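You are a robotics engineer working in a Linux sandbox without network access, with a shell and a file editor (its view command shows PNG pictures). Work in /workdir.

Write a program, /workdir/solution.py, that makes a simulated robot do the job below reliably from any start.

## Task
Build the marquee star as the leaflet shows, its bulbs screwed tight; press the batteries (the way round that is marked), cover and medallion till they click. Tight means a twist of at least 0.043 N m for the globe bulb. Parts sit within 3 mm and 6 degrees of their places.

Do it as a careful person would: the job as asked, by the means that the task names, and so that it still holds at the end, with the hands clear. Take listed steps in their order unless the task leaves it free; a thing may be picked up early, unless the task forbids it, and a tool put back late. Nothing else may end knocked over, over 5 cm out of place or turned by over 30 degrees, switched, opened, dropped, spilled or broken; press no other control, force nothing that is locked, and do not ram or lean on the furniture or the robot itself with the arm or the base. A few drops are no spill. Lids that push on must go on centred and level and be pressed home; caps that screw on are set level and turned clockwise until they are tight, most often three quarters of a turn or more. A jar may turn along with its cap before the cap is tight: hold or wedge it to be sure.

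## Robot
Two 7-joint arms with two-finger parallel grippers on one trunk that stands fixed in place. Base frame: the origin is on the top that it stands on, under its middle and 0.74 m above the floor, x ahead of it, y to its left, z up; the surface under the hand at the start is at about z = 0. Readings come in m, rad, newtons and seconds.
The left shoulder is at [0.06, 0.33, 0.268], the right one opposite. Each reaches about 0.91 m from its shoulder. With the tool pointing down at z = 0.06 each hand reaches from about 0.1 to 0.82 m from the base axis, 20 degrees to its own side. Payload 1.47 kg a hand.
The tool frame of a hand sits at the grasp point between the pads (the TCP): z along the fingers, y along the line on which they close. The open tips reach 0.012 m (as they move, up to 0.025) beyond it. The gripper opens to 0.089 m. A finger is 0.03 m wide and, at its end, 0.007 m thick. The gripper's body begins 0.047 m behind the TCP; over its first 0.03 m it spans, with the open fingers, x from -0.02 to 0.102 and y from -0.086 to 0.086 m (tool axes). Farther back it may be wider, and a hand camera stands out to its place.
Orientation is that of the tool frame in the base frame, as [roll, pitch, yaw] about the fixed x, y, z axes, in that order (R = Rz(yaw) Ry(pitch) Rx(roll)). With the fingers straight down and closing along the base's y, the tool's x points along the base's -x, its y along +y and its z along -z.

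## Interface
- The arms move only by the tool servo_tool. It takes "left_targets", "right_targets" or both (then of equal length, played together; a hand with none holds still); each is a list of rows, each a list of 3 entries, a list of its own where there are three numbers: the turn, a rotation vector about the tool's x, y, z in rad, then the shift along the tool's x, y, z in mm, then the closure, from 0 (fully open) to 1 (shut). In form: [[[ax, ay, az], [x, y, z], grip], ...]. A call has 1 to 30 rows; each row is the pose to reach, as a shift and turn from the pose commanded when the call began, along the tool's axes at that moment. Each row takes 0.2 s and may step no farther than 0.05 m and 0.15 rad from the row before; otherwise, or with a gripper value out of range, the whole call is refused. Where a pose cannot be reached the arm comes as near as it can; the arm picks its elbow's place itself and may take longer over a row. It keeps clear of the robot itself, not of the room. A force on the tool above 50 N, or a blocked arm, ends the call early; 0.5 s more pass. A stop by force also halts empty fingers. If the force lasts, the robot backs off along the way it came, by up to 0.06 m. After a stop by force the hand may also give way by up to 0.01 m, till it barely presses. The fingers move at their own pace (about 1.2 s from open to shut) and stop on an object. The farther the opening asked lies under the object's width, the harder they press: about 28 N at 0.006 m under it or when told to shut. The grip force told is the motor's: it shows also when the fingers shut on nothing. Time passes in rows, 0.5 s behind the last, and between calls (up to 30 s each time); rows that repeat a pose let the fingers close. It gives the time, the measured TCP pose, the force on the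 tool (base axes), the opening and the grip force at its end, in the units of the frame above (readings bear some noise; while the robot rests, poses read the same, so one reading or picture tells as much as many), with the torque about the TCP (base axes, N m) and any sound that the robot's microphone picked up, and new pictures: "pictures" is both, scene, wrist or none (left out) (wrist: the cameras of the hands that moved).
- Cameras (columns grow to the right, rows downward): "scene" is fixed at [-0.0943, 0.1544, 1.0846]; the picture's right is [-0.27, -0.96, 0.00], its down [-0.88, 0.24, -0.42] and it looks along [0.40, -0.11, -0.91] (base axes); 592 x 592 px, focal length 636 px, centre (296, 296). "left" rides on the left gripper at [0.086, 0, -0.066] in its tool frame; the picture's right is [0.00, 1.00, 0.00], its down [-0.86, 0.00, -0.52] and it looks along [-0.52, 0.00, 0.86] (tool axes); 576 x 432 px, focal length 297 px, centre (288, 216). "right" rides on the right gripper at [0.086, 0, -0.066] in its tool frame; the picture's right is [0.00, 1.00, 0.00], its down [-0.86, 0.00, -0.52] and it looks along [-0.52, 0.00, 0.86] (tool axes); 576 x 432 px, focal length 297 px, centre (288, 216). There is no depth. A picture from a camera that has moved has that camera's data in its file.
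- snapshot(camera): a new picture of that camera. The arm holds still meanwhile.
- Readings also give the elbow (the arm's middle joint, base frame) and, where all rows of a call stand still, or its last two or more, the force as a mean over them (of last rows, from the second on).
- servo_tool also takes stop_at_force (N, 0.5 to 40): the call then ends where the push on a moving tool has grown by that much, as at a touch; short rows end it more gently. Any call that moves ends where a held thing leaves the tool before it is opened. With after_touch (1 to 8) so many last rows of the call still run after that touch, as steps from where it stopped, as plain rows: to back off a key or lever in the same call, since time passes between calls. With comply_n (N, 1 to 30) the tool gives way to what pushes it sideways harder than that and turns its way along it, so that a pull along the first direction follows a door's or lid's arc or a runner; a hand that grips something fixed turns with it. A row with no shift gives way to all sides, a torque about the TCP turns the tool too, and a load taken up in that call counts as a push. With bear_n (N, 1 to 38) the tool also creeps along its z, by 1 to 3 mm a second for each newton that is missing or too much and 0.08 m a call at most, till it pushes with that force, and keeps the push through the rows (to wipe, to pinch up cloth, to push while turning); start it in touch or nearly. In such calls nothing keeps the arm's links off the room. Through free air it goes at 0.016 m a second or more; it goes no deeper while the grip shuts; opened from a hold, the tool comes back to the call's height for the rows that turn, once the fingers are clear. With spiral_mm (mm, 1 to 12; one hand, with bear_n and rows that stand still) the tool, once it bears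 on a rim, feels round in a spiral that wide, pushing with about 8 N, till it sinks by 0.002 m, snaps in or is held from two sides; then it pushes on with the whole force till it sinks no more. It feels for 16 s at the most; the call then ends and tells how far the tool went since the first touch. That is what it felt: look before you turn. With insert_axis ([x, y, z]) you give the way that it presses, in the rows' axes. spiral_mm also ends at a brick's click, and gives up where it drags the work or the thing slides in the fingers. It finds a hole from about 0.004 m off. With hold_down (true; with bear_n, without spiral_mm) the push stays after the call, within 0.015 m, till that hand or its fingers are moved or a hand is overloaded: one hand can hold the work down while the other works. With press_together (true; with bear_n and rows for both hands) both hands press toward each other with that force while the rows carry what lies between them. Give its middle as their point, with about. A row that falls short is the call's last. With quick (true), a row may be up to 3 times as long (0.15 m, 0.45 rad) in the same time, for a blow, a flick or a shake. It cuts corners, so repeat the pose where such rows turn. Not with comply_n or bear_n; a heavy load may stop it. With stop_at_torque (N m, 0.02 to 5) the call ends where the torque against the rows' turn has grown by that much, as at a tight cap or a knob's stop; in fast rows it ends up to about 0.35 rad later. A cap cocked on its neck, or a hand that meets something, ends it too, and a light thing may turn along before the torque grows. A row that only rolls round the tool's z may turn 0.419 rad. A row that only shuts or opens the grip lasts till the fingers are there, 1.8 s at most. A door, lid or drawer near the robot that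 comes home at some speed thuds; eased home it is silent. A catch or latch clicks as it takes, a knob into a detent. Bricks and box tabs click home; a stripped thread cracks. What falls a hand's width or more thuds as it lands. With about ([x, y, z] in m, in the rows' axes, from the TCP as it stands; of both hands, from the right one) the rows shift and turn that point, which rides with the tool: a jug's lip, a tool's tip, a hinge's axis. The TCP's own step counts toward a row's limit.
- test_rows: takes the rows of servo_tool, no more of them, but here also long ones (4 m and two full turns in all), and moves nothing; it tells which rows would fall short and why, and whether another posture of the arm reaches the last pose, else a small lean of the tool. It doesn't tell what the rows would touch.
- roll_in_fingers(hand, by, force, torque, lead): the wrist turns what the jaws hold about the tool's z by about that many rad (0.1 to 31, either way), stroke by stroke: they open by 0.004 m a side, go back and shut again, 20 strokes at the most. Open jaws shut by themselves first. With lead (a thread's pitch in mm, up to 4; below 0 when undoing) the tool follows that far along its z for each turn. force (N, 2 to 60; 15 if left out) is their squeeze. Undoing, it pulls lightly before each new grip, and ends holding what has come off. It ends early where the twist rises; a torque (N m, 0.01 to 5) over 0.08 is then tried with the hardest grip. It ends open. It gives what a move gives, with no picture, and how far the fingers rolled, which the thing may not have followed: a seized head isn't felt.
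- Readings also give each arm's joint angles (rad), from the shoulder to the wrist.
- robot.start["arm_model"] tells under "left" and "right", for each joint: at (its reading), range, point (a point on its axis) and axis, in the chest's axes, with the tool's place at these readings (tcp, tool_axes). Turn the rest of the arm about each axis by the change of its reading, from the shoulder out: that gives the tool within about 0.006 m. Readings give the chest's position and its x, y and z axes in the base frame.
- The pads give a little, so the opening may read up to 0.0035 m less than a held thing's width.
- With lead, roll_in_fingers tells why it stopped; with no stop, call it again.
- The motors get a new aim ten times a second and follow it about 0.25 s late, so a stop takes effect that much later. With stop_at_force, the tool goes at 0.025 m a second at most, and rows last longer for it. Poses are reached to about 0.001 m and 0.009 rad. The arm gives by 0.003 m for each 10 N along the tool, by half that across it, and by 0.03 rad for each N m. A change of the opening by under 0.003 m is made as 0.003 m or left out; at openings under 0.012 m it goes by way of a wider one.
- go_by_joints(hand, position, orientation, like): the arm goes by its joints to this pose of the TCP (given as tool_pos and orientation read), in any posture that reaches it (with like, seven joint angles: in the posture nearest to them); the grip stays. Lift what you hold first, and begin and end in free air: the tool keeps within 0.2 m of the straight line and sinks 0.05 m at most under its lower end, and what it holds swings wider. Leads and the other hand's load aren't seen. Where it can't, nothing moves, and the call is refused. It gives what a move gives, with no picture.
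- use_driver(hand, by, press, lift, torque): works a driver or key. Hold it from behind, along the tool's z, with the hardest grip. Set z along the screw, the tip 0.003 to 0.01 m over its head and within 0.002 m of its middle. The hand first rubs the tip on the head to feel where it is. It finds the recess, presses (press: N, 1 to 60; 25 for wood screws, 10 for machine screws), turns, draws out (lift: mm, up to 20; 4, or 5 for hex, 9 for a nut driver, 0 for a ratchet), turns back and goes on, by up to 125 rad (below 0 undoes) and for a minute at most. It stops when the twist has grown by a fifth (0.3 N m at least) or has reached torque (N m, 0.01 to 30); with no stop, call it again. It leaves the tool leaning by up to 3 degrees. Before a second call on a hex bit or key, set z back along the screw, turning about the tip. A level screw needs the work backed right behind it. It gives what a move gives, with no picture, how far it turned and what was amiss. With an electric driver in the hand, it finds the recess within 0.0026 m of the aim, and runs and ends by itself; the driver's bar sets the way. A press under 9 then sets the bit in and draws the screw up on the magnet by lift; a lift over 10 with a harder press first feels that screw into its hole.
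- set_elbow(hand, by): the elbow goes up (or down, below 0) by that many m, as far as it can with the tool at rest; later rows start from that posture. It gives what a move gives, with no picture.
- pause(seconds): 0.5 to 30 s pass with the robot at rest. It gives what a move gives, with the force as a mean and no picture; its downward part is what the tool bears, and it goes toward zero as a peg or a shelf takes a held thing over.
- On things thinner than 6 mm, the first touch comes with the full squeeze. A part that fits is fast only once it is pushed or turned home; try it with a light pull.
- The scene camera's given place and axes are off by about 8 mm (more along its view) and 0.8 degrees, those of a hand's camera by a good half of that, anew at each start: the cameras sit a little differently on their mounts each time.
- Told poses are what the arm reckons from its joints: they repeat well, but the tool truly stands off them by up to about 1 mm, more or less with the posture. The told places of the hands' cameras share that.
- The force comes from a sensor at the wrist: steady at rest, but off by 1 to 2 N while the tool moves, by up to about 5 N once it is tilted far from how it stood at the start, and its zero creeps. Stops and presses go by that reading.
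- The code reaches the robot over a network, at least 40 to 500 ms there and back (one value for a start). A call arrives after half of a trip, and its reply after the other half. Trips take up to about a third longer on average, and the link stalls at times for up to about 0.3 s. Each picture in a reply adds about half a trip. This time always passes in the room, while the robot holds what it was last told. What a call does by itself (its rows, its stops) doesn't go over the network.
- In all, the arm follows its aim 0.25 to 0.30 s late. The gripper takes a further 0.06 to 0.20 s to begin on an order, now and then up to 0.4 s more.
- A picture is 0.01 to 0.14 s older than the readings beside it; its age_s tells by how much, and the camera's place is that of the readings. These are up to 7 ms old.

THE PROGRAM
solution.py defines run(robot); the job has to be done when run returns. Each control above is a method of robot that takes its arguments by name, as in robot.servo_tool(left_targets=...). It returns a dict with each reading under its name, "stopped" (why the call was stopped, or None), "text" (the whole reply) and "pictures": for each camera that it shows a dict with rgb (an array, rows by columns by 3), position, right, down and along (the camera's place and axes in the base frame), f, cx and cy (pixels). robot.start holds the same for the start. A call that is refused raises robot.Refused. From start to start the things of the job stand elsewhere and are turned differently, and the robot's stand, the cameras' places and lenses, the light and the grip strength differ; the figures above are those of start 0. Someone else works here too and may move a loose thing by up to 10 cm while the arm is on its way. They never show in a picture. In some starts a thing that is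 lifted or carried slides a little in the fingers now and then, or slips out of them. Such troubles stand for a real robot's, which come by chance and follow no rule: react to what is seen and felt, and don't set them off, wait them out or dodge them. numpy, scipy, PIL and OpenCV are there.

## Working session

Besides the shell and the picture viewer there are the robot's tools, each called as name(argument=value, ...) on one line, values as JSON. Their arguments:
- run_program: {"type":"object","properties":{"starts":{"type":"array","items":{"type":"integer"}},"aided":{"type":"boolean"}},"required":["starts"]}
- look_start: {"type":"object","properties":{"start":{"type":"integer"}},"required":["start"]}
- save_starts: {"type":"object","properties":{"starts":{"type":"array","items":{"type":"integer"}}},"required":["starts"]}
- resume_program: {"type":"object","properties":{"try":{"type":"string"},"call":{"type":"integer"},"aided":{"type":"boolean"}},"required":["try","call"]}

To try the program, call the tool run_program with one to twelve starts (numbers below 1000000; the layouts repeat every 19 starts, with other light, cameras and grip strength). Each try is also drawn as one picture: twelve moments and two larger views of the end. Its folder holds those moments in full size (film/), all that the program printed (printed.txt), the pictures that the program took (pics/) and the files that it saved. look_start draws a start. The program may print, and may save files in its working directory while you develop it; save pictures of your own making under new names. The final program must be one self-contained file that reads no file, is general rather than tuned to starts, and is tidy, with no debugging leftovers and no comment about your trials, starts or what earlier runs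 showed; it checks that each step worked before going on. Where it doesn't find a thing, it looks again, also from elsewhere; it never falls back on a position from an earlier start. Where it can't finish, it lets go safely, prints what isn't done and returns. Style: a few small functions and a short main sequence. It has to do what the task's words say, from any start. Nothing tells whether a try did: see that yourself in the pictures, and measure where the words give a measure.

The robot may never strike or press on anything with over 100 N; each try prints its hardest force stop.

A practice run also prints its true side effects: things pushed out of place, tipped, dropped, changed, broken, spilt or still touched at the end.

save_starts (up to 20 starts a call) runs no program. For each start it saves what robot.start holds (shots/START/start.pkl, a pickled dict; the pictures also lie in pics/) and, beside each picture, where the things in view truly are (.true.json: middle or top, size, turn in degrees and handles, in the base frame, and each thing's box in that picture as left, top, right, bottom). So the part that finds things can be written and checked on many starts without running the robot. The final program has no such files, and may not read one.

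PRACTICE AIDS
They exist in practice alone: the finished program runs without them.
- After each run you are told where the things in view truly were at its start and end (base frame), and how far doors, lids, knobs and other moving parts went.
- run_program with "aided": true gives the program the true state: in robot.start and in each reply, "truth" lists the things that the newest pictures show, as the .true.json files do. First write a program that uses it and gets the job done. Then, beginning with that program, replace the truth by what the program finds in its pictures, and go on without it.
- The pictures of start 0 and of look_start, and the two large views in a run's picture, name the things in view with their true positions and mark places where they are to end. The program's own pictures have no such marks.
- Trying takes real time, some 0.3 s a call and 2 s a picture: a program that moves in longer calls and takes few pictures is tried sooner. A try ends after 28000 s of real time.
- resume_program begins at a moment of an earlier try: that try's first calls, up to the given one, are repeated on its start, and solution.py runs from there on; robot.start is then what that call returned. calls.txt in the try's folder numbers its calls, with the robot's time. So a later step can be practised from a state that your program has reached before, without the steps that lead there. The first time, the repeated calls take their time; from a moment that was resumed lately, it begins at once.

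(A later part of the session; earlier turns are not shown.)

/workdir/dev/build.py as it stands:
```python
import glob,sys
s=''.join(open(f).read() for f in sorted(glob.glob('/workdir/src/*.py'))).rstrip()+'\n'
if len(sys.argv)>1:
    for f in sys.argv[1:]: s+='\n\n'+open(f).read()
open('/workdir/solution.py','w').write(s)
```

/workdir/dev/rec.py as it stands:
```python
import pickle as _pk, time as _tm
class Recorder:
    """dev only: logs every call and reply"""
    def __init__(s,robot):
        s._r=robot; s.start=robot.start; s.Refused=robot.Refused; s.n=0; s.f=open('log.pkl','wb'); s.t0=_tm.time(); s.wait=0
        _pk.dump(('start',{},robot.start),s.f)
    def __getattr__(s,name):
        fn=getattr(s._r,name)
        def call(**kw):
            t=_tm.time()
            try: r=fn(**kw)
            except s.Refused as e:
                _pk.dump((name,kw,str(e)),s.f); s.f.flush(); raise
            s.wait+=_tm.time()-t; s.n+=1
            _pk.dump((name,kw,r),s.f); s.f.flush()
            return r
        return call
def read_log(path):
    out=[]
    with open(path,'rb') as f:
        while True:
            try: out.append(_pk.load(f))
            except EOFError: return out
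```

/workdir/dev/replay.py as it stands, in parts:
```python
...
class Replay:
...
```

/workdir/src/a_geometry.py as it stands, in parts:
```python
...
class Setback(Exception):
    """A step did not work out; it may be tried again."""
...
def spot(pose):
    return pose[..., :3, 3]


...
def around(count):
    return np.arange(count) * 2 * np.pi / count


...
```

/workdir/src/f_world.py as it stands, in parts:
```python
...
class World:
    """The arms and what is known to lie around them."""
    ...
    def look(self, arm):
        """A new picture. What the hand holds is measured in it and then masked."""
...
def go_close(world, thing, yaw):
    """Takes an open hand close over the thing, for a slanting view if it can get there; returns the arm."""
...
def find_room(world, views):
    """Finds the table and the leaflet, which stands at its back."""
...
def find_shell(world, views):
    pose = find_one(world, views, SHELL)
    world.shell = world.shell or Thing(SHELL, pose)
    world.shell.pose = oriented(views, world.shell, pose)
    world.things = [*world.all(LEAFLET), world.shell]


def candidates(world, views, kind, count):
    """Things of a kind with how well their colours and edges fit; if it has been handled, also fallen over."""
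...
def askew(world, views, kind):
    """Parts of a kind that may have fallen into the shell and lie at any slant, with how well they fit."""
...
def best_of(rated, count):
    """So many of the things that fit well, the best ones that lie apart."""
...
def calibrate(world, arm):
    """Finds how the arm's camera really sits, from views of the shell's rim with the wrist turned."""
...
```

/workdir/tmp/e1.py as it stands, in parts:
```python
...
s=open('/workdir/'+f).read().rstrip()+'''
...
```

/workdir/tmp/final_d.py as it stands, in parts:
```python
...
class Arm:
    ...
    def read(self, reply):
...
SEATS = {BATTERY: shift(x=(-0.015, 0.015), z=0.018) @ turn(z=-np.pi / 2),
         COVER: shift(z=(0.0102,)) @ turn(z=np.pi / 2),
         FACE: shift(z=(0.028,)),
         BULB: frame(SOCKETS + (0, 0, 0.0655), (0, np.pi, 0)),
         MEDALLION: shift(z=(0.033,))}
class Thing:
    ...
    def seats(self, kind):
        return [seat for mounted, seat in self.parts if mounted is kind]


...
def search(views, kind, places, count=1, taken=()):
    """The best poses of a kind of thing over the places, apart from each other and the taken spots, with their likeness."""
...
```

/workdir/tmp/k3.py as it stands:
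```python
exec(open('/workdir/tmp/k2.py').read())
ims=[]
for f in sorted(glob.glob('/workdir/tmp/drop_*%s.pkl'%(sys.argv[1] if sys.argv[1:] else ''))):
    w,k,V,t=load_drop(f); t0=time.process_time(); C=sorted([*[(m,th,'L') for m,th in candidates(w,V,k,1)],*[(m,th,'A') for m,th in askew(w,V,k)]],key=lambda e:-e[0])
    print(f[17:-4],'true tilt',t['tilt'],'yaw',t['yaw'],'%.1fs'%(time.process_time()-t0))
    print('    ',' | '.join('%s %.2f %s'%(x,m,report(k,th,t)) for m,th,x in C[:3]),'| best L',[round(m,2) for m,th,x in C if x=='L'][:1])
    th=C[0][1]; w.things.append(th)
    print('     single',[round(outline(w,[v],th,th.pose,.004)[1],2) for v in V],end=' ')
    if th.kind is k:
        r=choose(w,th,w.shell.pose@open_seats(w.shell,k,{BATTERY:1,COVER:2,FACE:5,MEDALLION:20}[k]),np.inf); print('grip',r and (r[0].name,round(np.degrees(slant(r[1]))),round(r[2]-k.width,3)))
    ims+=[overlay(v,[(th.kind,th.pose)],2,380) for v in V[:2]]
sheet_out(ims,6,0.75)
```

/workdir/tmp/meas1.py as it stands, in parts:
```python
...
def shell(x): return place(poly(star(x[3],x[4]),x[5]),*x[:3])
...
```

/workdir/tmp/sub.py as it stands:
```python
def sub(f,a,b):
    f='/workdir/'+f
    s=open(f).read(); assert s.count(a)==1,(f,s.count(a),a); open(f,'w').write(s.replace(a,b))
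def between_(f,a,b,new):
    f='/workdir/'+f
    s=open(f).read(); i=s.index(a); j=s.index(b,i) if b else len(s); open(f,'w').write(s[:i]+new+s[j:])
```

```bash
cd /workdir && sed -n '/DROPPED/,$p' runs/035_start11/dev.txt | cut -c1-220 | grep -v "^.\{9\}choose" | head -70; echo; sed -n '/DROPPED/,$p' runs/035_start9/dev.txt | cut -c1-260 | head -20; ls runs/035_start11/*.jpg | tail -22; cat tmp/mon.py
```

```text
236  407 DROPPED medallion h 31 [ 3.3 -0. ]
236  407 SETBACK in fit_medallion : dropped
236  407 == clear_hands
238  410 == survey
281  467 parts True leaflet 498 257 0; shell 304 226 0; holder 331 -56 0; battery rest 137 14 0; medallion 304 229 33; bulb 443 20 19; bulb 221 -117 20; bulb 337 -262 20; bulb 135 -214 21; bulb 110 114 19
281  467 TRUTH [('star shell', [314.0, 229.0, 21.0], -86.0, 0), ('medallion', [304.0, 229.0, 52.0], 95.0, 11)]
281  467 == examine
295  509 EXAMINED [('medallion', 0, [302.0, 227.0, 40.0, -3.0, 10.0, 0.0])] TRUTH [([304.0, 229.0, 52.0], 95.0, 11)]
295  509 == fit_medallion
303  526   see medallion True sup 0.95 [301.2 227.7  39.6  -2.6  10.5   0.1] moved 0.7 err 1/-0/0
308  531   see medallion True sup 0.96 [301.3 227.9  39.6  -2.6  10.5   0.1] moved 0.3 err 1/-0/0
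309  533   gripped w 42.2
314  540   hold medallion sup 0.74 change [-1.   0.4  0.1  0.1 -0.5 -0. ] err 1/-1/0
314  540   see shell True sup 0.80 [300.8 227.8   0.    0.    0.    3.7] moved 3.9 err 1/0/-0
316  546     l {'stop_at_force': 4} z 89.9 w 42.2 F 0.5 0.0 1.1 Tz 0.01 q7 0.04 row 10 (left hand): the force on the tool changed by as much as was asked; 
316  546 SETBACK in fit_medallion : the left hand did not get there: stopped in row 10 (left hand): the force on the tool changed by as much as was asked; the commanded pose now lies on the row's line, as far along as th
316  546 == clear_hands
318  551 == put_away
322  561     l {'stop_at_force': 3} z 29.2 w 42.2 F 0.8 -0.4 0.6 Tz 0.01 q7 1.87 row 13 (left hand): the force on the tool changed by as much as was asked; 
322  561   lower: over seat -0.1 off [-0.1  0.3 -0.1  0.  -0.   0.2] aim-pose [-0.1  0.2  0.3 -0.   0.   0.2]
324  563 == survey
368  617 parts True leaflet 498 257 0; shell 304 226 0; holder 332 -56 0; battery rest 137 14 0; medallion 419 120 0; bulb 443 20 19; bulb 221 -117 20; bulb 337 -262 20; bulb 135 -214 21; bulb 110 114 19
368  617 == examine
397  678 EXAMINED [('medallion', 0, [419.0, 121.0, 0.0, 0.0, 0.0, -0.0])] TRUTH [([419.0, 121.0, 13.0], -41.0, 0)]
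397  678 == fit_medallion
401  687   see medallion True sup 1.00 [419.2 121.1   0.    0.    0.   -0. ] moved 0.4 err 0/-1/0
406  692   see medallion True sup 0.93 [419.3 120.9   0.    0.    0.   -0. ] moved 0.2 err 0/-1/0
407  694   gripped w 41.4
412  701   hold medallion sup 0.75 change [-0.4  0.4  0.3  0.1 -0.5  0. ] err 1/-1/0
412  701   see shell True sup 0.77 [300.9 228.1   0.    0.    0.    3.7] moved 4.1 err 0/0/-0
414  707     l {'stop_at_force': 4} z 89.6 w 41.4 F 0.4 -0.3 0.1 Tz 0.01 q7 -0.49 row 11 (left hand): the force on the tool changed by as much as was asked; 
414  707 SETBACK in fit_medallion : the left hand did not get there: stopped in row 11 (left hand): the force on the tool changed by as much as was asked; the commanded pose now lies on the row's line, as far along as th
414  707 == clear_hands
416  713 == put_away
420  722     l {'stop_at_force': 3} z 29.2 w 41.4 F 0.6 -0.2 0.3 Tz 0.0 q7 1.35 row 12 (left hand): the force on the tool changed by as much as was asked; 
420  722   lower: over seat -0.2 off [ 0.   0.2 -0.2  0.  -0.1  0.2] aim-pose [-0.3  0.1 -0.1 -0.1 -0.1  0.2]
422  724 END real 1034 cpu 120

145  207 DROPPED cover h 40 [ -2.7 -11.6]
145  207 SETBACK in fit_cover : dropped
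145  207 == clear_hands
147  210 == survey
192  269 parts True leaflet 534 52 0; shell 330 65 0; face 323 393 0; holder 383 -204 0; battery rest 255 -177 0; cover 788 291 0; medallion 457 -356 0; bulb 353 -138 46; bulb 297 -281 17; bulb 102 -2 17; bulb 42 -136 18; bulb 458 -116 20
192  269 TRUTH [('star shell', [340.0, 68.0, 21.0], -86.0, 0), ('battery cover', [325.0, 57.0, 23.0], -84.0, 15)]
192  269 == examine
205  314 SETBACK in examine : can't get a look at the cover
205  314 == clear_hands
206  318 == survey
251  372 parts True leaflet 534 52 0; shell 330 65 0; face 323 392 0; holder 383 -204 0; battery rest 255 -177 0; cover 787 290 0; medallion 457 -355 0; bulb 353 -138 46; bulb 297 -281 17; bulb 102 -2 18; bulb 42 -136 19; bulb 458 -116 20
251  372 == examine
263  418 SETBACK in examine : can't get a look at the cover
263  418 == clear_hands
264  421 END real 748 cpu 118
runs/035_start11/v179_shell.jpg
runs/035_start11/v187_shell.jpg
runs/035_start11/v196_face.jpg
runs/035_start11/v201_face.jpg
runs/035_start11/v207_held.jpg
runs/035_start11/v207_shell.jpg
runs/035_start11/v210_held.jpg
runs/035_start11/v210_shell.jpg
runs/035_start11/v218_medallion.jpg
runs/035_start11/v223_medallion.jpg
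runs/035_start11/v229_held.jpg
runs/035_start11/v229_shell.jpg
runs/035_start11/v232_held.jpg
runs/035_start11/v232_shell.jpg
runs/035_start11/v303_medallion.jpg
runs/035_start11/v308_medallion.jpg
runs/035_start11/v314_held.jpg
runs/035_start11/v314_shell.jpg
runs/035_start11/v401_medallion.jpg
runs/035_start11/v406_medallion.jpg
runs/035_start11/v412_held.jpg
runs/035_start11/v412_shell.jpg
# montage of hook-free pictures: mon.py RUN from to [cols]
import sys,glob,os,cv2,numpy as np
run,a,b=sys.argv[1],int(sys.argv[2]),int(sys.argv[3]); cols=int(sys.argv[4]) if len(sys.argv)>4 else 5
fs=sorted((int(os.path.basename(f).split('_')[0]),f) for f in glob.glob(run+'/pics/*.png') if '/000_' not in f)
calls=[(int(l.split()[0]),float(l.split()[1])) for l in open(run+'/calls.txt') if 'snapshot' in l]
W=1600//cols; H=W*3//4; ims=[]
for (c,t),(k,f) in zip(calls,fs):
    if a<=c<=b:
        im=cv2.resize(cv2.imread(f),(W,H),interpolation=cv2.INTER_AREA); cv2.putText(im,'%d %s %.0fs'%(c,f.split('_')[-1][0],t),(4,18),0,.6,(0,255,255),2); ims.append(im)
while len(ims)%cols: ims.append(np.zeros((H,W,3),np.uint8))
cv2.imwrite('/workdir/tmp/mon.jpg',np.vstack([np.hstack(ims[i:i+cols]) for i in range(0,len(ims),cols)])); print(len(ims))
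```

```bash
cd /workdir && sed -n '/MOUNTED cover/,/DROPPED/p' runs/035_start11/dev.txt | cut -c1-220; sed -n '1,/MOUNTED battery/p' runs/035_start11/dev.txt | cut -c1-220 | head -40; python - <<'E'
import cv2,numpy as np
fs=['v201_face','v207_held','v207_shell','v210_held','v210_shell','v229_shell']
ims=[cv2.resize(cv2.imread('/workdir/runs/035_start11/%s.jpg'%f),(640,480),interpolation=3) for f in fs]
cv2.imwrite('/workdir/tmp/m.png',np.vstack([np.hstack(ims[:3]),np.hstack(ims[3:])]))
E
```

```text
191  345 MOUNTED cover
192  346 == fit_face
192  346 choose inf face [228.  536.1   0. ] ('left', 'tilt 0') 0.4s
196  350   see face True sup 1.00 [227.1 537.1   0.    0.    0.   41.6] moved 1.3 err 1/-1/-0
196  350 choose inf face [227.1 537.1   0. ] ('left', 'tilt 0') 0.3s
201  356   see face True sup 0.87 [227.  537.    0.    0.    0.   41.6] moved 0.1 err 1/-0/-0
202  357   gripped w 25.8
207  364   hold face sup 0.83 change [-0.  -0.1 -0.   0.2  0.1  0.1] err 1/-0/0
207  364   see shell True sup 1.00 [301.3 227.7   0.    0.    0.    3.7] moved 0.3 err 0/0/-0
210  369   hold face sup 0.84 change [-0.1 -0.1  0.2 -0.1  0.   0. ] err 0/-0/-0
210  369   see shell True sup 1.00 [301.3 228.1   0.    0.    0.    3.7] moved 0.4 err 0/0/-0
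212  373     l {'stop_at_force': 3} z 58.6 w 25.8 F 0.2 0.0 0.5 Tz -0.01 q7 1.40 row 12 (left hand): the force on the tool changed by as much as was asked; 
212  373   lower: over seat -0.1 off [ 0.3 -0.4 -0.1  0.   0.3  0.1] aim-pose [ 0.2 -0.5 -0.2 -0.1  0.3 -0.1]
214  376 MOUNTED face
214  376 == fit_medallion
214  376 choose inf medallion [ 229.1 -175.4    0. ] ('left', 'tilt 0') 0.6s
218  381   see medallion True sup 0.94 [ 229.7 -175.     0.     0.     0.     0. ] moved 0.8 err 0/-1/0
218  381 choose inf medallion [ 229.7 -175.     0. ] ('left', 'tilt 0') 0.4s
223  386   see medallion True sup 0.67 [ 230.2 -175.2    0.     0.     0.     0. ] moved 0.5 err 0/-0/0
224  389   gripped w 41.4
229  393   hold medallion sup 0.73 change [-0.4  0.3 -0.6  0.1 -0.3  0. ] err 0/-0/0
229  393   see shell True sup 1.00 [301.  227.9   0.    0.    0.    3.7] moved 0.3 err 0/0/-0
232  400   hold medallion sup 0.75 change [-0.3 -0.5  0.5 -0.1 -0.  -0. ] err 1/0/0
232  400   see shell True sup 0.95 [301.  227.9   0.    0.    0.    3.7] moved 0.1 err 0/0/-0
236  407 DROPPED medallion h 31 [ 3.3 -0. ]
  2    3 == clear_hands
  2    3 == survey
 40   45 calibrated right 1.00 [301.1 227.9   0.    0.    0.    3.5]
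 55   66 calibrated left 1.00 [300.8 228.3   0.    0.    0.    3.6]
 55   66 parts True leaflet 498 257 0; shell 301 228 0; face 228 536 0; holder 331 -56 0; battery rest 137 15 0; battery 115 22 11; battery 159 8 11; cover 51 -123 0; medallion 229 -175 0; bulb 224 -117 20; bulb 337 -262
 55   66 == fit_battery
 55   66 choose inf battery [114.5  22.   11. ] ('left', 'tilt 31') 3.4s
 59   97   see battery True sup 0.75 [ 115.7   22.5   11.     0.     0.  -107.6] moved 1.3 err 1/0/0
 59   97 choose inf battery [115.7  22.5  11. ] ('left', 'tilt 29') 0.4s
 60   99 REFUSED go_by_joints left load False room 30 30 self 21 15 q [ 1.3 -0.5 -0.3  3.   0.7  0.6 -1.4] -> [ 0.9 -0.7  0.5  3.1  1.2  0.6  1.6]
 63  105 REFUSED go_by_joints left load False room 30 30 self 21 16 q [ 0.8 -0.9  0.4  3.   1.   0.8  1.6] -> [ 0.9 -0.7  0.5  3.1  1.2  0.6  1.6]
 66  112 REFUSED go_by_joints left load False room 30 30 self 21 16 q [ 0.8 -1.   0.4  3.   0.9  0.9  1.6] -> [ 0.9 -0.7  0.5  3.1  1.2  0.6  1.6]
 69  116 REFUSED go_by_joints left load False room 30 30 self 21 15 q [ 0.8 -1.1  0.3  2.9  0.7  1.1  1.6] -> [ 0.9 -0.7  0.5  3.1  1.2  0.6  1.6]
 78  156   see battery True sup 0.86 [ 115.8   22.5   11.     0.     0.  -107.7] moved 0.2 err 1/0/0
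 78  156 choose inf battery [115.8  22.5  11. ] ('left', 'tilt 29') 0.4s
 78  156 REFUSED go_by_joints left load False room 30 30 self 19 15 q [ 1.  -0.7  0.4  3.1  1.1  0.5  1.6] -> [ 0.9 -0.7  0.5  3.1  1.3  0.6  1.6]
 81  164 REFUSED go_by_joints left load False room 30 30 self 27 14 q [ 0.9 -0.9  0.5  3.   1.   0.8  1.6] -> [ 0.9 -0.7  0.5  3.1  1.3  0.6  1.6]
 84  169 REFUSED go_by_joints left load False room 30 30 self 27 14 q [ 0.8 -1.   0.4  3.   0.9  0.9  1.6] -> [ 0.9 -0.7  0.5  3.1  1.3  0.6  1.6]
 87  174 REFUSED go_by_joints left load False room 30 30 self 27 13 q [ 0.8 -1.   0.3  2.8  0.7  1.1  1.6] -> [ 0.9 -0.7  0.5  3.1  1.3  0.6  1.6]
 98  218   see battery True sup 0.82 [ 116.2   23.3   11.     0.     0.  -107.5] moved 0.9 err 1/0/1
 99  220   gripped w 13.7
104  225   hold battery sup 0.94 change [-0.5 -0.4  0.   0.   0.2  0. ] err 1/0/0
104  225   see shell True sup 0.99 [301.4 228.8   0.    0.    0.    3.6] moved 0.8 err 1/-0/-0
107  229   hold battery sup 0.85 change [ 0.5  0.1 -0.2  0.   0.5  0.6] err 1/0/0
107  229   see shell True sup 0.98 [301.5 229.2   0.    0.    0.    3.6] moved 0.4 err 1/-0/-0
109  234     l {'stop_at_force': 3} z 43.2 w 13.7 F 0.7 0.0 -0.5 Tz -0.02 q7 0.74 row 12 (left hand): the force on the tool changed by as much as was asked; 
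109  234   lower: over seat 0.1 off [-0.4  0.1  0.1 -0.1 -0.2  0.1] aim-pose [-0.2  0.3 -0.3 -0.2  0.1  0.1]
118  246   see shell True sup 1.00 [301.1 227.2   0.    0.    0.    3.6] moved 2.1 err 1/-0/-0
120  251     r {'stop_at_force': 3} z 48.2 w 0.0 F -0.3 -0.1 0.6 Tz 0.01 q7 -0.43 row 12 (right hand): the force on the tool changed by as much as was asked;
121  254     r {'bear_n': 10} z 43.2 w 0.0 F -1.0 -4.2 9.9 Tz 0.02 q7 -0.43  heard: snap
121  254 MOUNTED battery
```

View /workdir/tmp/m.png

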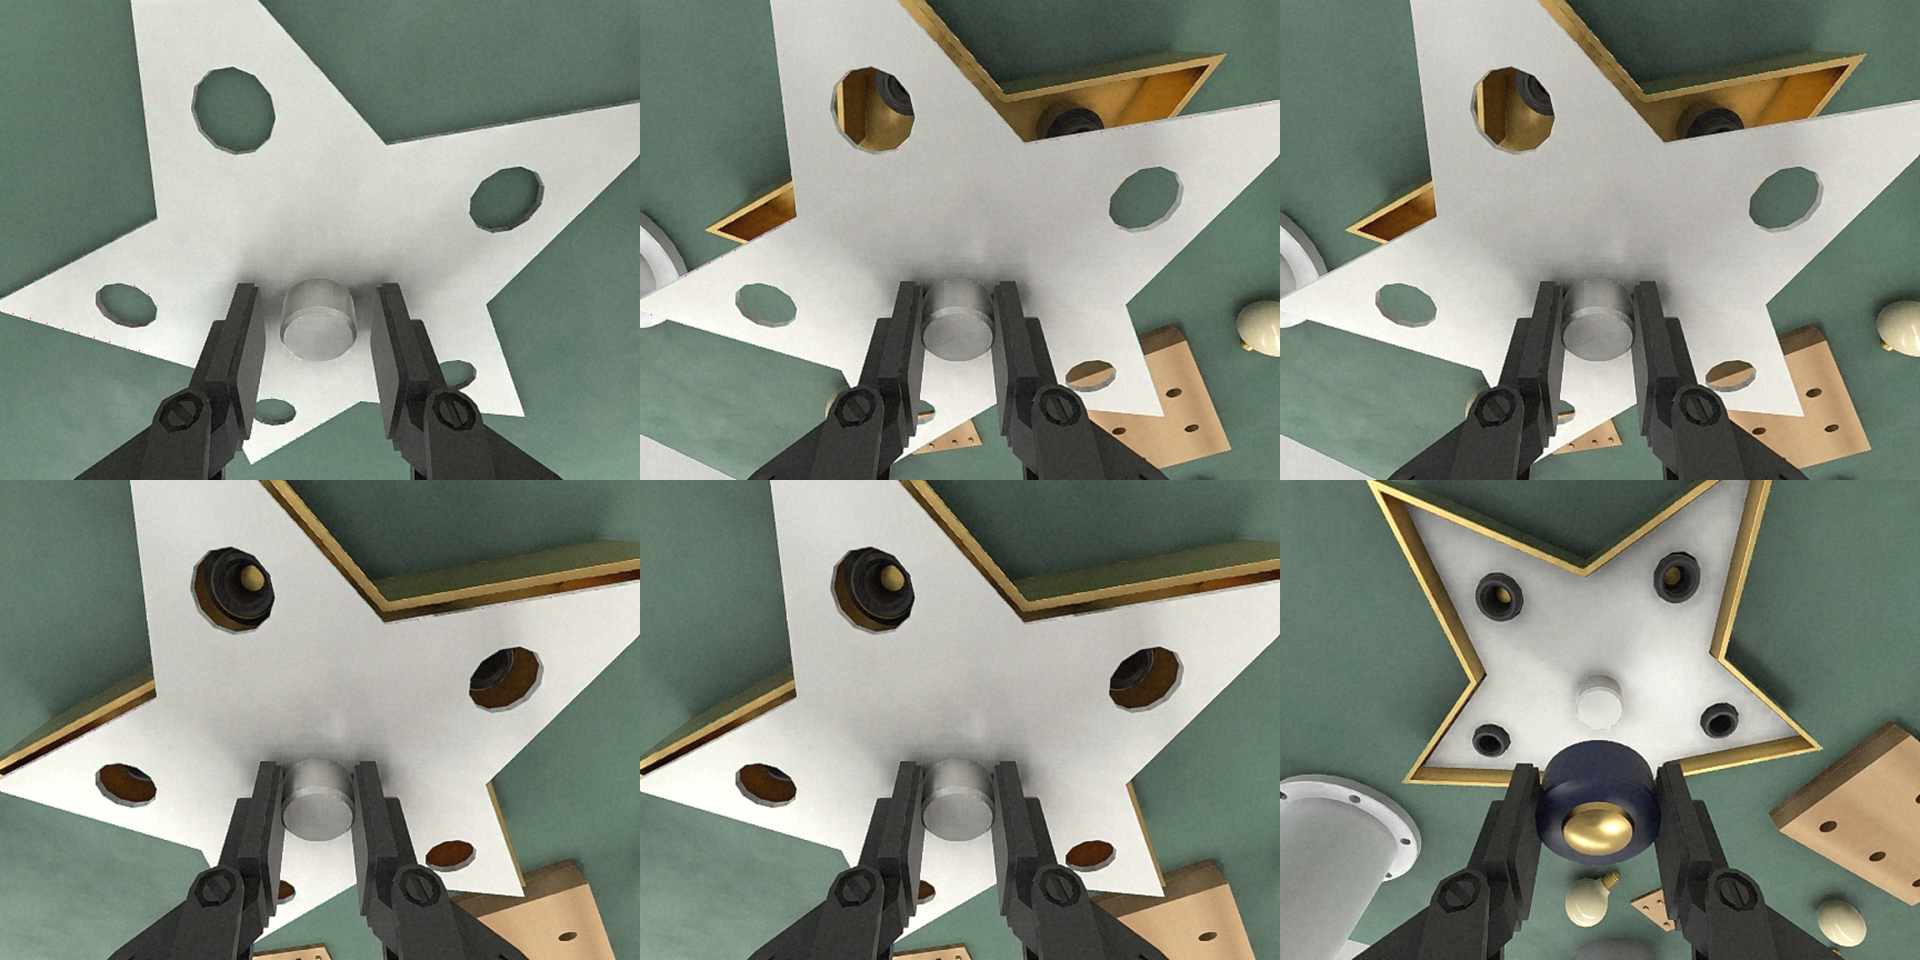

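```bash
cd /workdir && python - <<'E'
import cv2,numpy as np,glob
fs=['runs/035_start11/v308_medallion.jpg','runs/035_start11/v314_shell.jpg']
ims=[cv2.resize(cv2.imread(f),(640,480),interpolation=3) for f in fs]
for s,k in ((6,-2),(6,-1),(10,-2),(10,-1)):
    f=sorted(glob.glob('runs/035_start%d/pics/*.png'%s))[k]; ims.append(cv2.resize(cv2.imread(f),(640,480)))
cv2.imwrite('/workdir/tmp/m.png',np.vstack([np.hstack(ims[:3]),np.hstack(ims[3:])]))
E
cat tmp/k1.py; cat dev/replay.py
```

```text
# cuts the close views after a drop out of the logs
exec(open('/workdir/dev/lib.py').read()); exec(open('/workdir/dev/replay.py').read())
import re
travel=vantage=lambda *a,**k:None
for run in sys.argv[1:]:
    txt=open(run+'/dev.txt').read(); drops=re.findall(r'^ *(\d+) +\d+ CLOSE (\w+)',txt,re.M)
    if not drops: continue
    r=Replay(run); w=World(r); r.world=w
    def nxt(): return w.look(w.arms[r.shots[r.k][1]=='right'])
    far=lambda k: abs(r.shots[k][2]['pictures'][r.shots[k][1]]['position'][2]-0.5)<0.02
    v=[]
    while far(r.k): v.append(nxt())
    find_room(w,v); find_shell(w,v)
    for a in reversed(w.arms): calibrate(w,a)
    L=[x for x in read_log(run+'/log.pkl')[1:] if not isinstance(x[2],str)]; nums=[i+1 for i,x in enumerate(L) if x[0]=='snapshot']
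    for n,name in drops:
        k=[i for i,c in enumerate(nums) if c>int(n)][0]; j=k-1
        while far(j): j-=1
        before=txt[:txt.index('CLOSE '+name)]
        out=dict(start=r.start,mounts=[a.mount for a in w.arms],shell=w.shell.pose,table=w.table,covered=w.covered,leaflet=w.things[0].pose,kind=name,close=r.shots[k:k+4],far=r.shots[j+1:k],mounted=re.findall(r'MOUNTED (\w+)',before))
        pickle.dump(out,open('/workdir/tmp/drop_%s_%s.pkl'%(run.split('/')[-1],name),'wb')); print(run,name,len(out['far']),out['mounted'],flush=True)
NAMES={'shell':'star shell','face':'star face','holder':'bulb holder','battery rest':'battery rest','battery':'battery','cover':'battery cover','medallion':'medallion','bulb':'globe bulb','leaflet':'leaflet'}
MID={'shell':(0.0129,0,0.021),'bulb':(0,0,0.01),'holder':(0,0,.0095),'cover':(0,0,.008),'medallion':(0,0,.0125),'leaflet':(.092,0,.133),'battery rest':(0,0,.004),'face':(0,0,.0095)}
def err(truth,kind,pose):
    """(xy error mm, z error mm, yaw error deg) against the nearest true thing"""
    c=[t for t in truth if t['name']==NAMES[kind.name]]
    if not c: return (np.nan,)*3
    poses=pose@FIFTHS@shift(x=0.012) if kind is FACE else pose[None]
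    P=spot(poses@frame(MID.get(kind.name,(0,0,0))))
    D=cdist(P[:,:2],np.array([t['centre'][:2] for t in c])); i,j=np.unravel_index(D.argmin(),D.shape); t=c[j]
    h=np.degrees(heading(pose))
    wrap=lambda a,m:(a+m/2)%m-m/2
    if kind is BULB: y=wrap(np.degrees(np.arctan2(pose[1,2],pose[0,2]))-t['yaw']-180,360) if t['tilt']>10 else 0; return 1000*D[i,j],1000*(P[i,2]-t['centre'][2]),y,np.degrees(slant(pose))-t['tilt']
    y={'shell':wrap(h-t['yaw']-90,360),'face':wrap(h-t['yaw']-90,72),'holder':wrap(h-t['yaw'],360),'cover':wrap(h-t['yaw'],180),'medallion':0,'leaflet':wrap(h-t['yaw']-90,360),'battery rest':wrap(h-t['yaw'],180)}.get(kind.name,wrap(h-t['yaw'],360))
    return 1000*D[i,j],1000*(P[i,2]-t['centre'][2]),y
def fmt(e): return '/'.join('%.0f'%x for x in e)
class Replay:
    class Refused(Exception): pass
    def __init__(s,run):
        L=read_log(run+'/log.pkl'); s.start=L[0][2]; s.shots=[]; T={}; state=s.start
        for name,kw,rep in L:
            if isinstance(rep,str): continue
            for t in rep.get('truth',[]): T[(t['name'],tuple(t['centre']))]=t
            if 'left_tool_pos' in rep: state=rep
            if name=='snapshot': s.shots.append((state,kw['camera'],rep))
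        s.truth=list(T.values()); s.k=0
    def snapshot(s,camera):
        state,cam,rep=s.shots[s.k]; s.k+=1; assert cam==camera,(cam,camera)
        for a in s.world.arms: a.read(state)
        return rep
```

View /workdir/tmp/m.png

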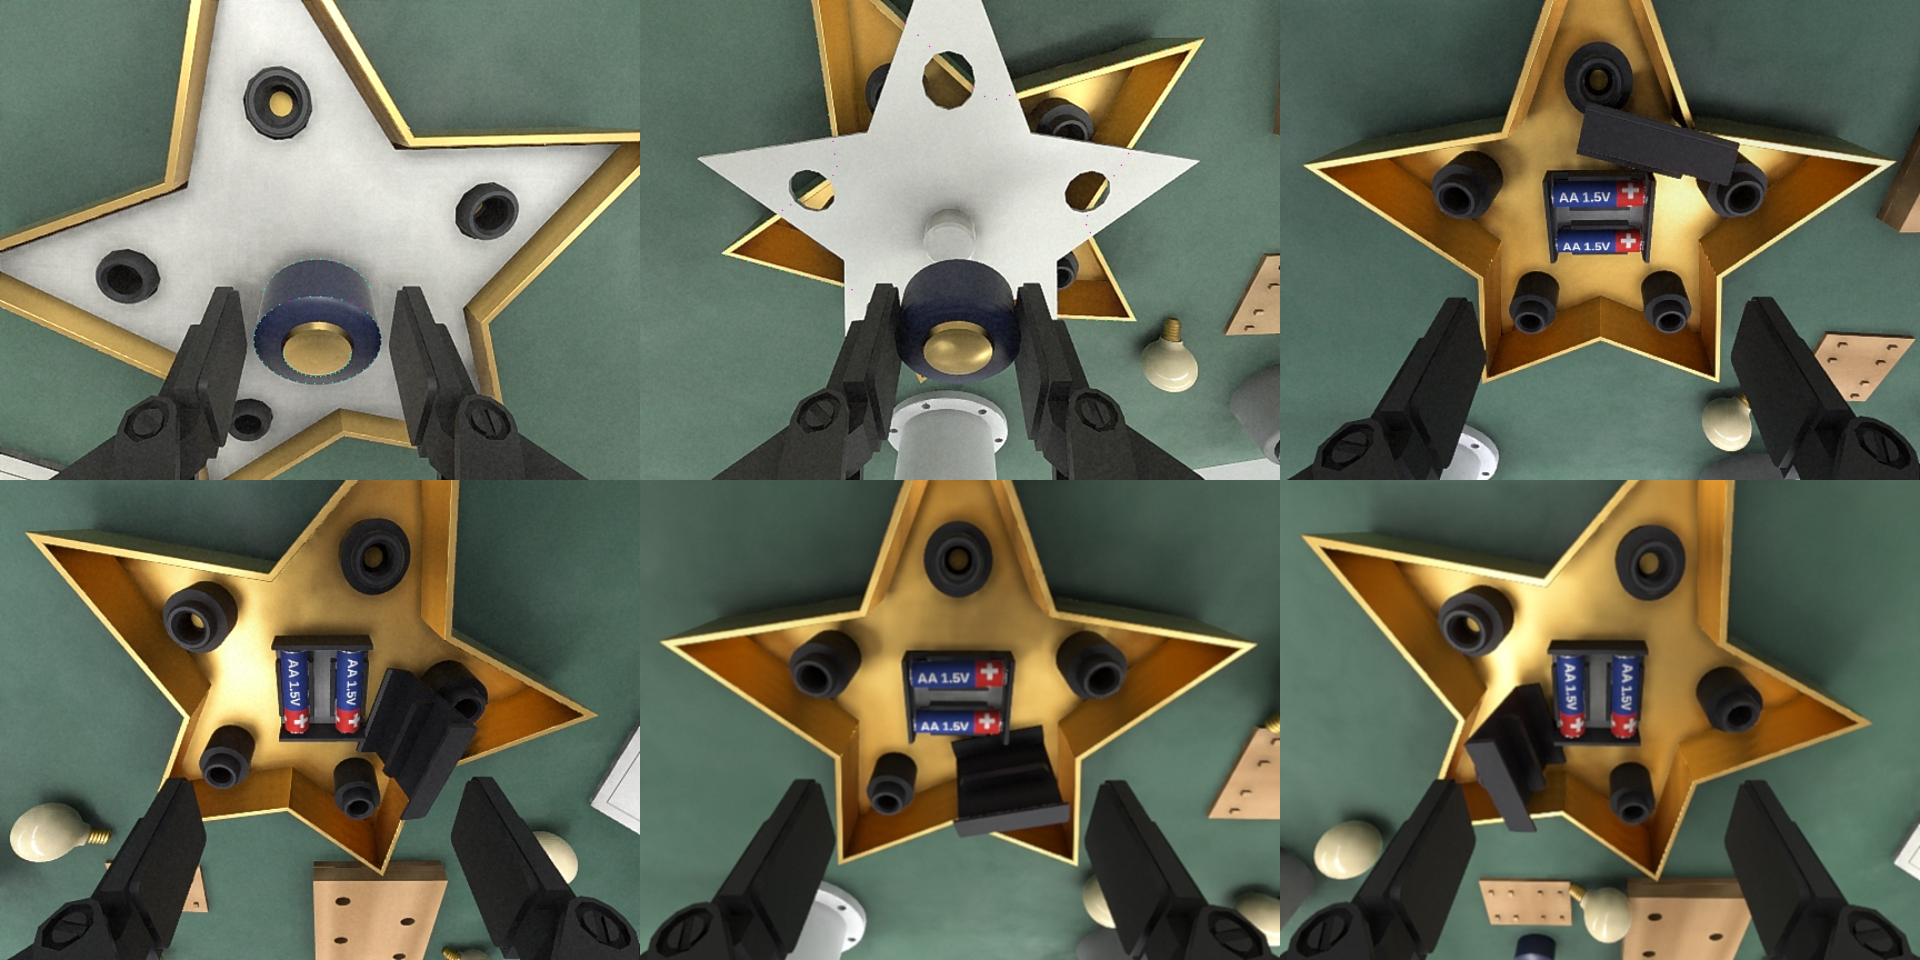

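```bash
cd /workdir && export OMP_NUM_THREADS=1 OPENBLAS_NUM_THREADS=1 && cat > tmp/e.py <<'E'
exec(open('/workdir/tmp/sub.py').read())
between_('src/f_world.py','def examine(','def calibrate','''def close_views(world, things):
    """Pictures of the things from as many of four sides as a hand can get to."""
    views = []
    for thing, yaw in product(things, around(4)):
        with suppress(Setback):
            views.append(world.look(go_close(world, thing, yaw)))
    if not views:
        raise Setback("can't get a close look")
    return views


def examine(world, kind):
    """Tells from close by how the loose parts of a kind lie, on the table or in the shell."""
    loose = [thing for thing in world.things if thing.kind.name == kind.name]
    outside = [thing for thing in loose if norm(spot(thing.pose) - spot(world.shell.pose)) > 0.07]
    views, count = close_views(world, [world.shell, *outside]), len(SEATS[kind]) - len(world.shell.seats(kind))
    world.things = [thing for thing in world.things if thing not in loose]
    world.things += best_of([*candidates(world, views, kind, count), *askew(world, views, kind)], count) or loose


''')
E
python tmp/e.py; cat > tmp/k5.py <<'E'
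# cuts the examine views (after drops) out of run 035
exec(open('/workdir/dev/lib.py').read()); exec(open('/workdir/dev/replay.py').read())
import re
travel=vantage=lambda *a,**k:None
for run in sys.argv[1:]:
    txt=open(run+'/dev.txt').read(); m=re.search(r'DROPPED cover',txt)
    if not m: continue
    n=int(re.search(r'^ *(\d+) +\d+ == examine',txt[m.end():],re.M)[1])
    r=Replay(run); w=World(r); r.world=w
    def nxt(): return w.look(w.arms[r.shots[r.k][1]=='right'])
    far=lambda k: abs(r.shots[k][2]['pictures'][r.shots[k][1]]['position'][2]-0.5)<0.02
    v=[]
    while far(r.k): v.append(nxt())
    find_room(w,v); find_shell(w,v)
    for a in reversed(w.arms): calibrate(w,a)
    L=[x for x in read_log(run+'/log.pkl')[1:] if not isinstance(x[2],str)]; nums=[i+1 for i,x in enumerate(L) if x[0]=='snapshot']
    k=[i for i,c in enumerate(nums) if c>int(n)][0]; j=k-1
    while far(j): j-=1
    out=dict(start=r.start,mounts=[a.mount for a in w.arms],shell=w.shell.pose,table=w.table,covered=w.covered,leaflet=w.things[0].pose,kind='cover',close=r.shots[k:k+4],far=r.shots[j+1:k],mounted=['battery'])
    pickle.dump(out,open('/workdir/tmp/drop_%s_cover.pkl'%(run.split('/')[-1]),'wb')); print(run,len(out['far']),flush=True)
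E
python tmp/k5.py runs/035_start{6,8,9,10} && python tmp/k3.py cover
```

```text
runs/035_start6 14
runs/035_start8 14
runs/035_start9 14
runs/035_start10 14
_034_start1_cover true tilt 21 yaw 116.0 17.4s
     A 1.36 0 d[-1. -1. -1.] tilt 21 yaw 116 | A 1.36 0 d[-1. -1. -1.] tilt 21 yaw 116 | A 1.36 0 d[-1. -1. -1.] tilt 21 yaw 116 | best L [np.float64(1.06)]
     single [np.float64(0.72), np.float64(0.74), np.float64(0.91), np.float64(0.85)] grip None
_034_start3_cover true tilt 17 yaw -81.0 13.6s
     A 1.41 0 d[-0.  0. -1.] tilt 17 yaw 98 | A 1.41 0 d[-0.  0. -1.] tilt 17 yaw 98 | A 1.41 0 d[-0.  0. -1.] tilt 17 yaw 98 | best L [np.float64(1.14)]
     single [np.float64(0.91), np.float64(0.97), np.float64(0.79), np.float64(0.85)] grip ('right', 21, 0.009)
_034_start5_cover true tilt 124 yaw 75.0 16.9s
     A 0.97 0 d[ -4.  -3. -16.] tilt 25 yaw -2 | L 0.95 0 d[ -2.   5. -25.] tilt 0 yaw 156 | A 0.95 0 d[ -5.  -5. -21.] tilt 12 yaw 89 | best L [np.float64(0.95)]
     single [np.float64(0.37), np.float64(0.27), np.float64(0.39), np.float64(0.38)] grip None
_035_start10_cover true tilt 101 yaw -77.0 16.3s
     A 0.91 1 d[-4. -1. 14.] tilt 111 yaw 5 | L 0.90 1 d[ 3. -4. -5.] tilt 90 yaw 28 | A 0.90 1 d[-4. -4. 14.] tilt 103 yaw 19 | best L [np.float64(0.9)]
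     single [np.float64(0.03), np.float64(0.09), np.float64(0.11), np.float64(0.1)] _035_start6_cover true tilt 109 yaw -105.0 17.4s
     L 0.93 2 d[-351. -121.  -26.] tilt 180 yaw 174 | L 0.93 2 d[-351. -121.  -26.] tilt 180 yaw -6 | L 0.93 2 d[-351. -121.  -26.] tilt 180 yaw -96 | best L [np.float64(0.93)]
     single [np.float64(0.0), np.float64(0.0), np.float64(0.6), np.float64(0.0)] _035_start8_cover true tilt 23 yaw 109.0 18.0s
     L 1.06 0 d[-12.  -1. -21.] tilt 0 yaw 1 | A 1.02 0 d[ -7.   0. -13.] tilt 10 yaw 5 | A 1.02 0 d[-12.  -0. -16.] tilt 2 yaw 2 | best L [np.float64(1.06)]
     single [np.float64(0.31), np.float64(0.46), np.float64(0.27), np.float64(0.46)] grip ('left', 0, 0.014)
_035_start9_cover true tilt 15 yaw -84.0 17.1s
     A 1.41 0 d[ 0.  2. -0.] tilt 15 yaw 96 | A 1.41 0 d[ 0.  2. -0.] tilt 15 yaw 96 | A 1.41 0 d[ 0.  2. -0.] tilt 15 yaw 96 | best L [np.float64(0.98)]
     single [np.float64(0.66), np.float64(0.93), np.float64(0.86), np.float64(0.92)] grip ('left', 9, 0.014)
```

```bash
cd /workdir && python dev/build.py && awk 'length>130{print FILENAME": "FNR": "length}' solution.py; python -m pyflakes solution.py 2>/dev/null; python - <<'E'
import re,ast
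s=open('/workdir/solution.py').read(); t=ast.parse(s)
names=[n.name for n in ast.walk(t) if isinstance(n,(ast.FunctionDef,ast.ClassDef))]+[x.id for n in t.body if isinstance(n,ast.Assign) for tg in n.targets for x in ast.walk(tg) if isinstance(x,ast.Name)]
print([n for n in names if len(re.findall(r'\b%s\b'%n,s))<2]); print(len(s.splitlines()))
E
grep -n "slid" solution.py; rm -rf tmp/src_e; cp -r src tmp/src_e; cp solution.py tmp/final_e.py
```

```text
['run']
1887
96:def slid(pose, goal):
1141:    """Finds how the load sits between the fingers now; it may have slid or swung since it was gripped."""
1150:        slid, better = max(fits, key=lambda fit: fit[1] - 20 * apart(pose, fit[0]))
1152:            pose, support, arm.gripped = slid, better, inv(arm.pose) @ slid
1183:        rough = slid(pose, refine(views, WRAPPER, rough, spread, reaches=(12, 8, 5))[0])
1188:    return slid(pose, fitted), support
1544:    """Bears on the load where it has touched and feels round until it slides in; returns how far it sank."""
1576:        thing.pose = slid(shift(z=spot(thing.pose)[2]), thing.pose)
```

```bash
cd /workdir && cat > tmp/e.py <<'E'
exec(open('/workdir/tmp/sub.py').read())
sub('src/f_world.py','slid, better = max','moved, better = max')
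sub('src/f_world.py','= slid, better, inv(arm.pose) @ slid','= moved, better, inv(arm.pose) @ moved')
E
python tmp/e.py && python dev/build.py && rm -rf tmp/src_e && cp -r src tmp/src_e && cp solution.py tmp/final_e.py && python -c "import solution" && grep -c "dev only" solution.py
```

```text
0
```

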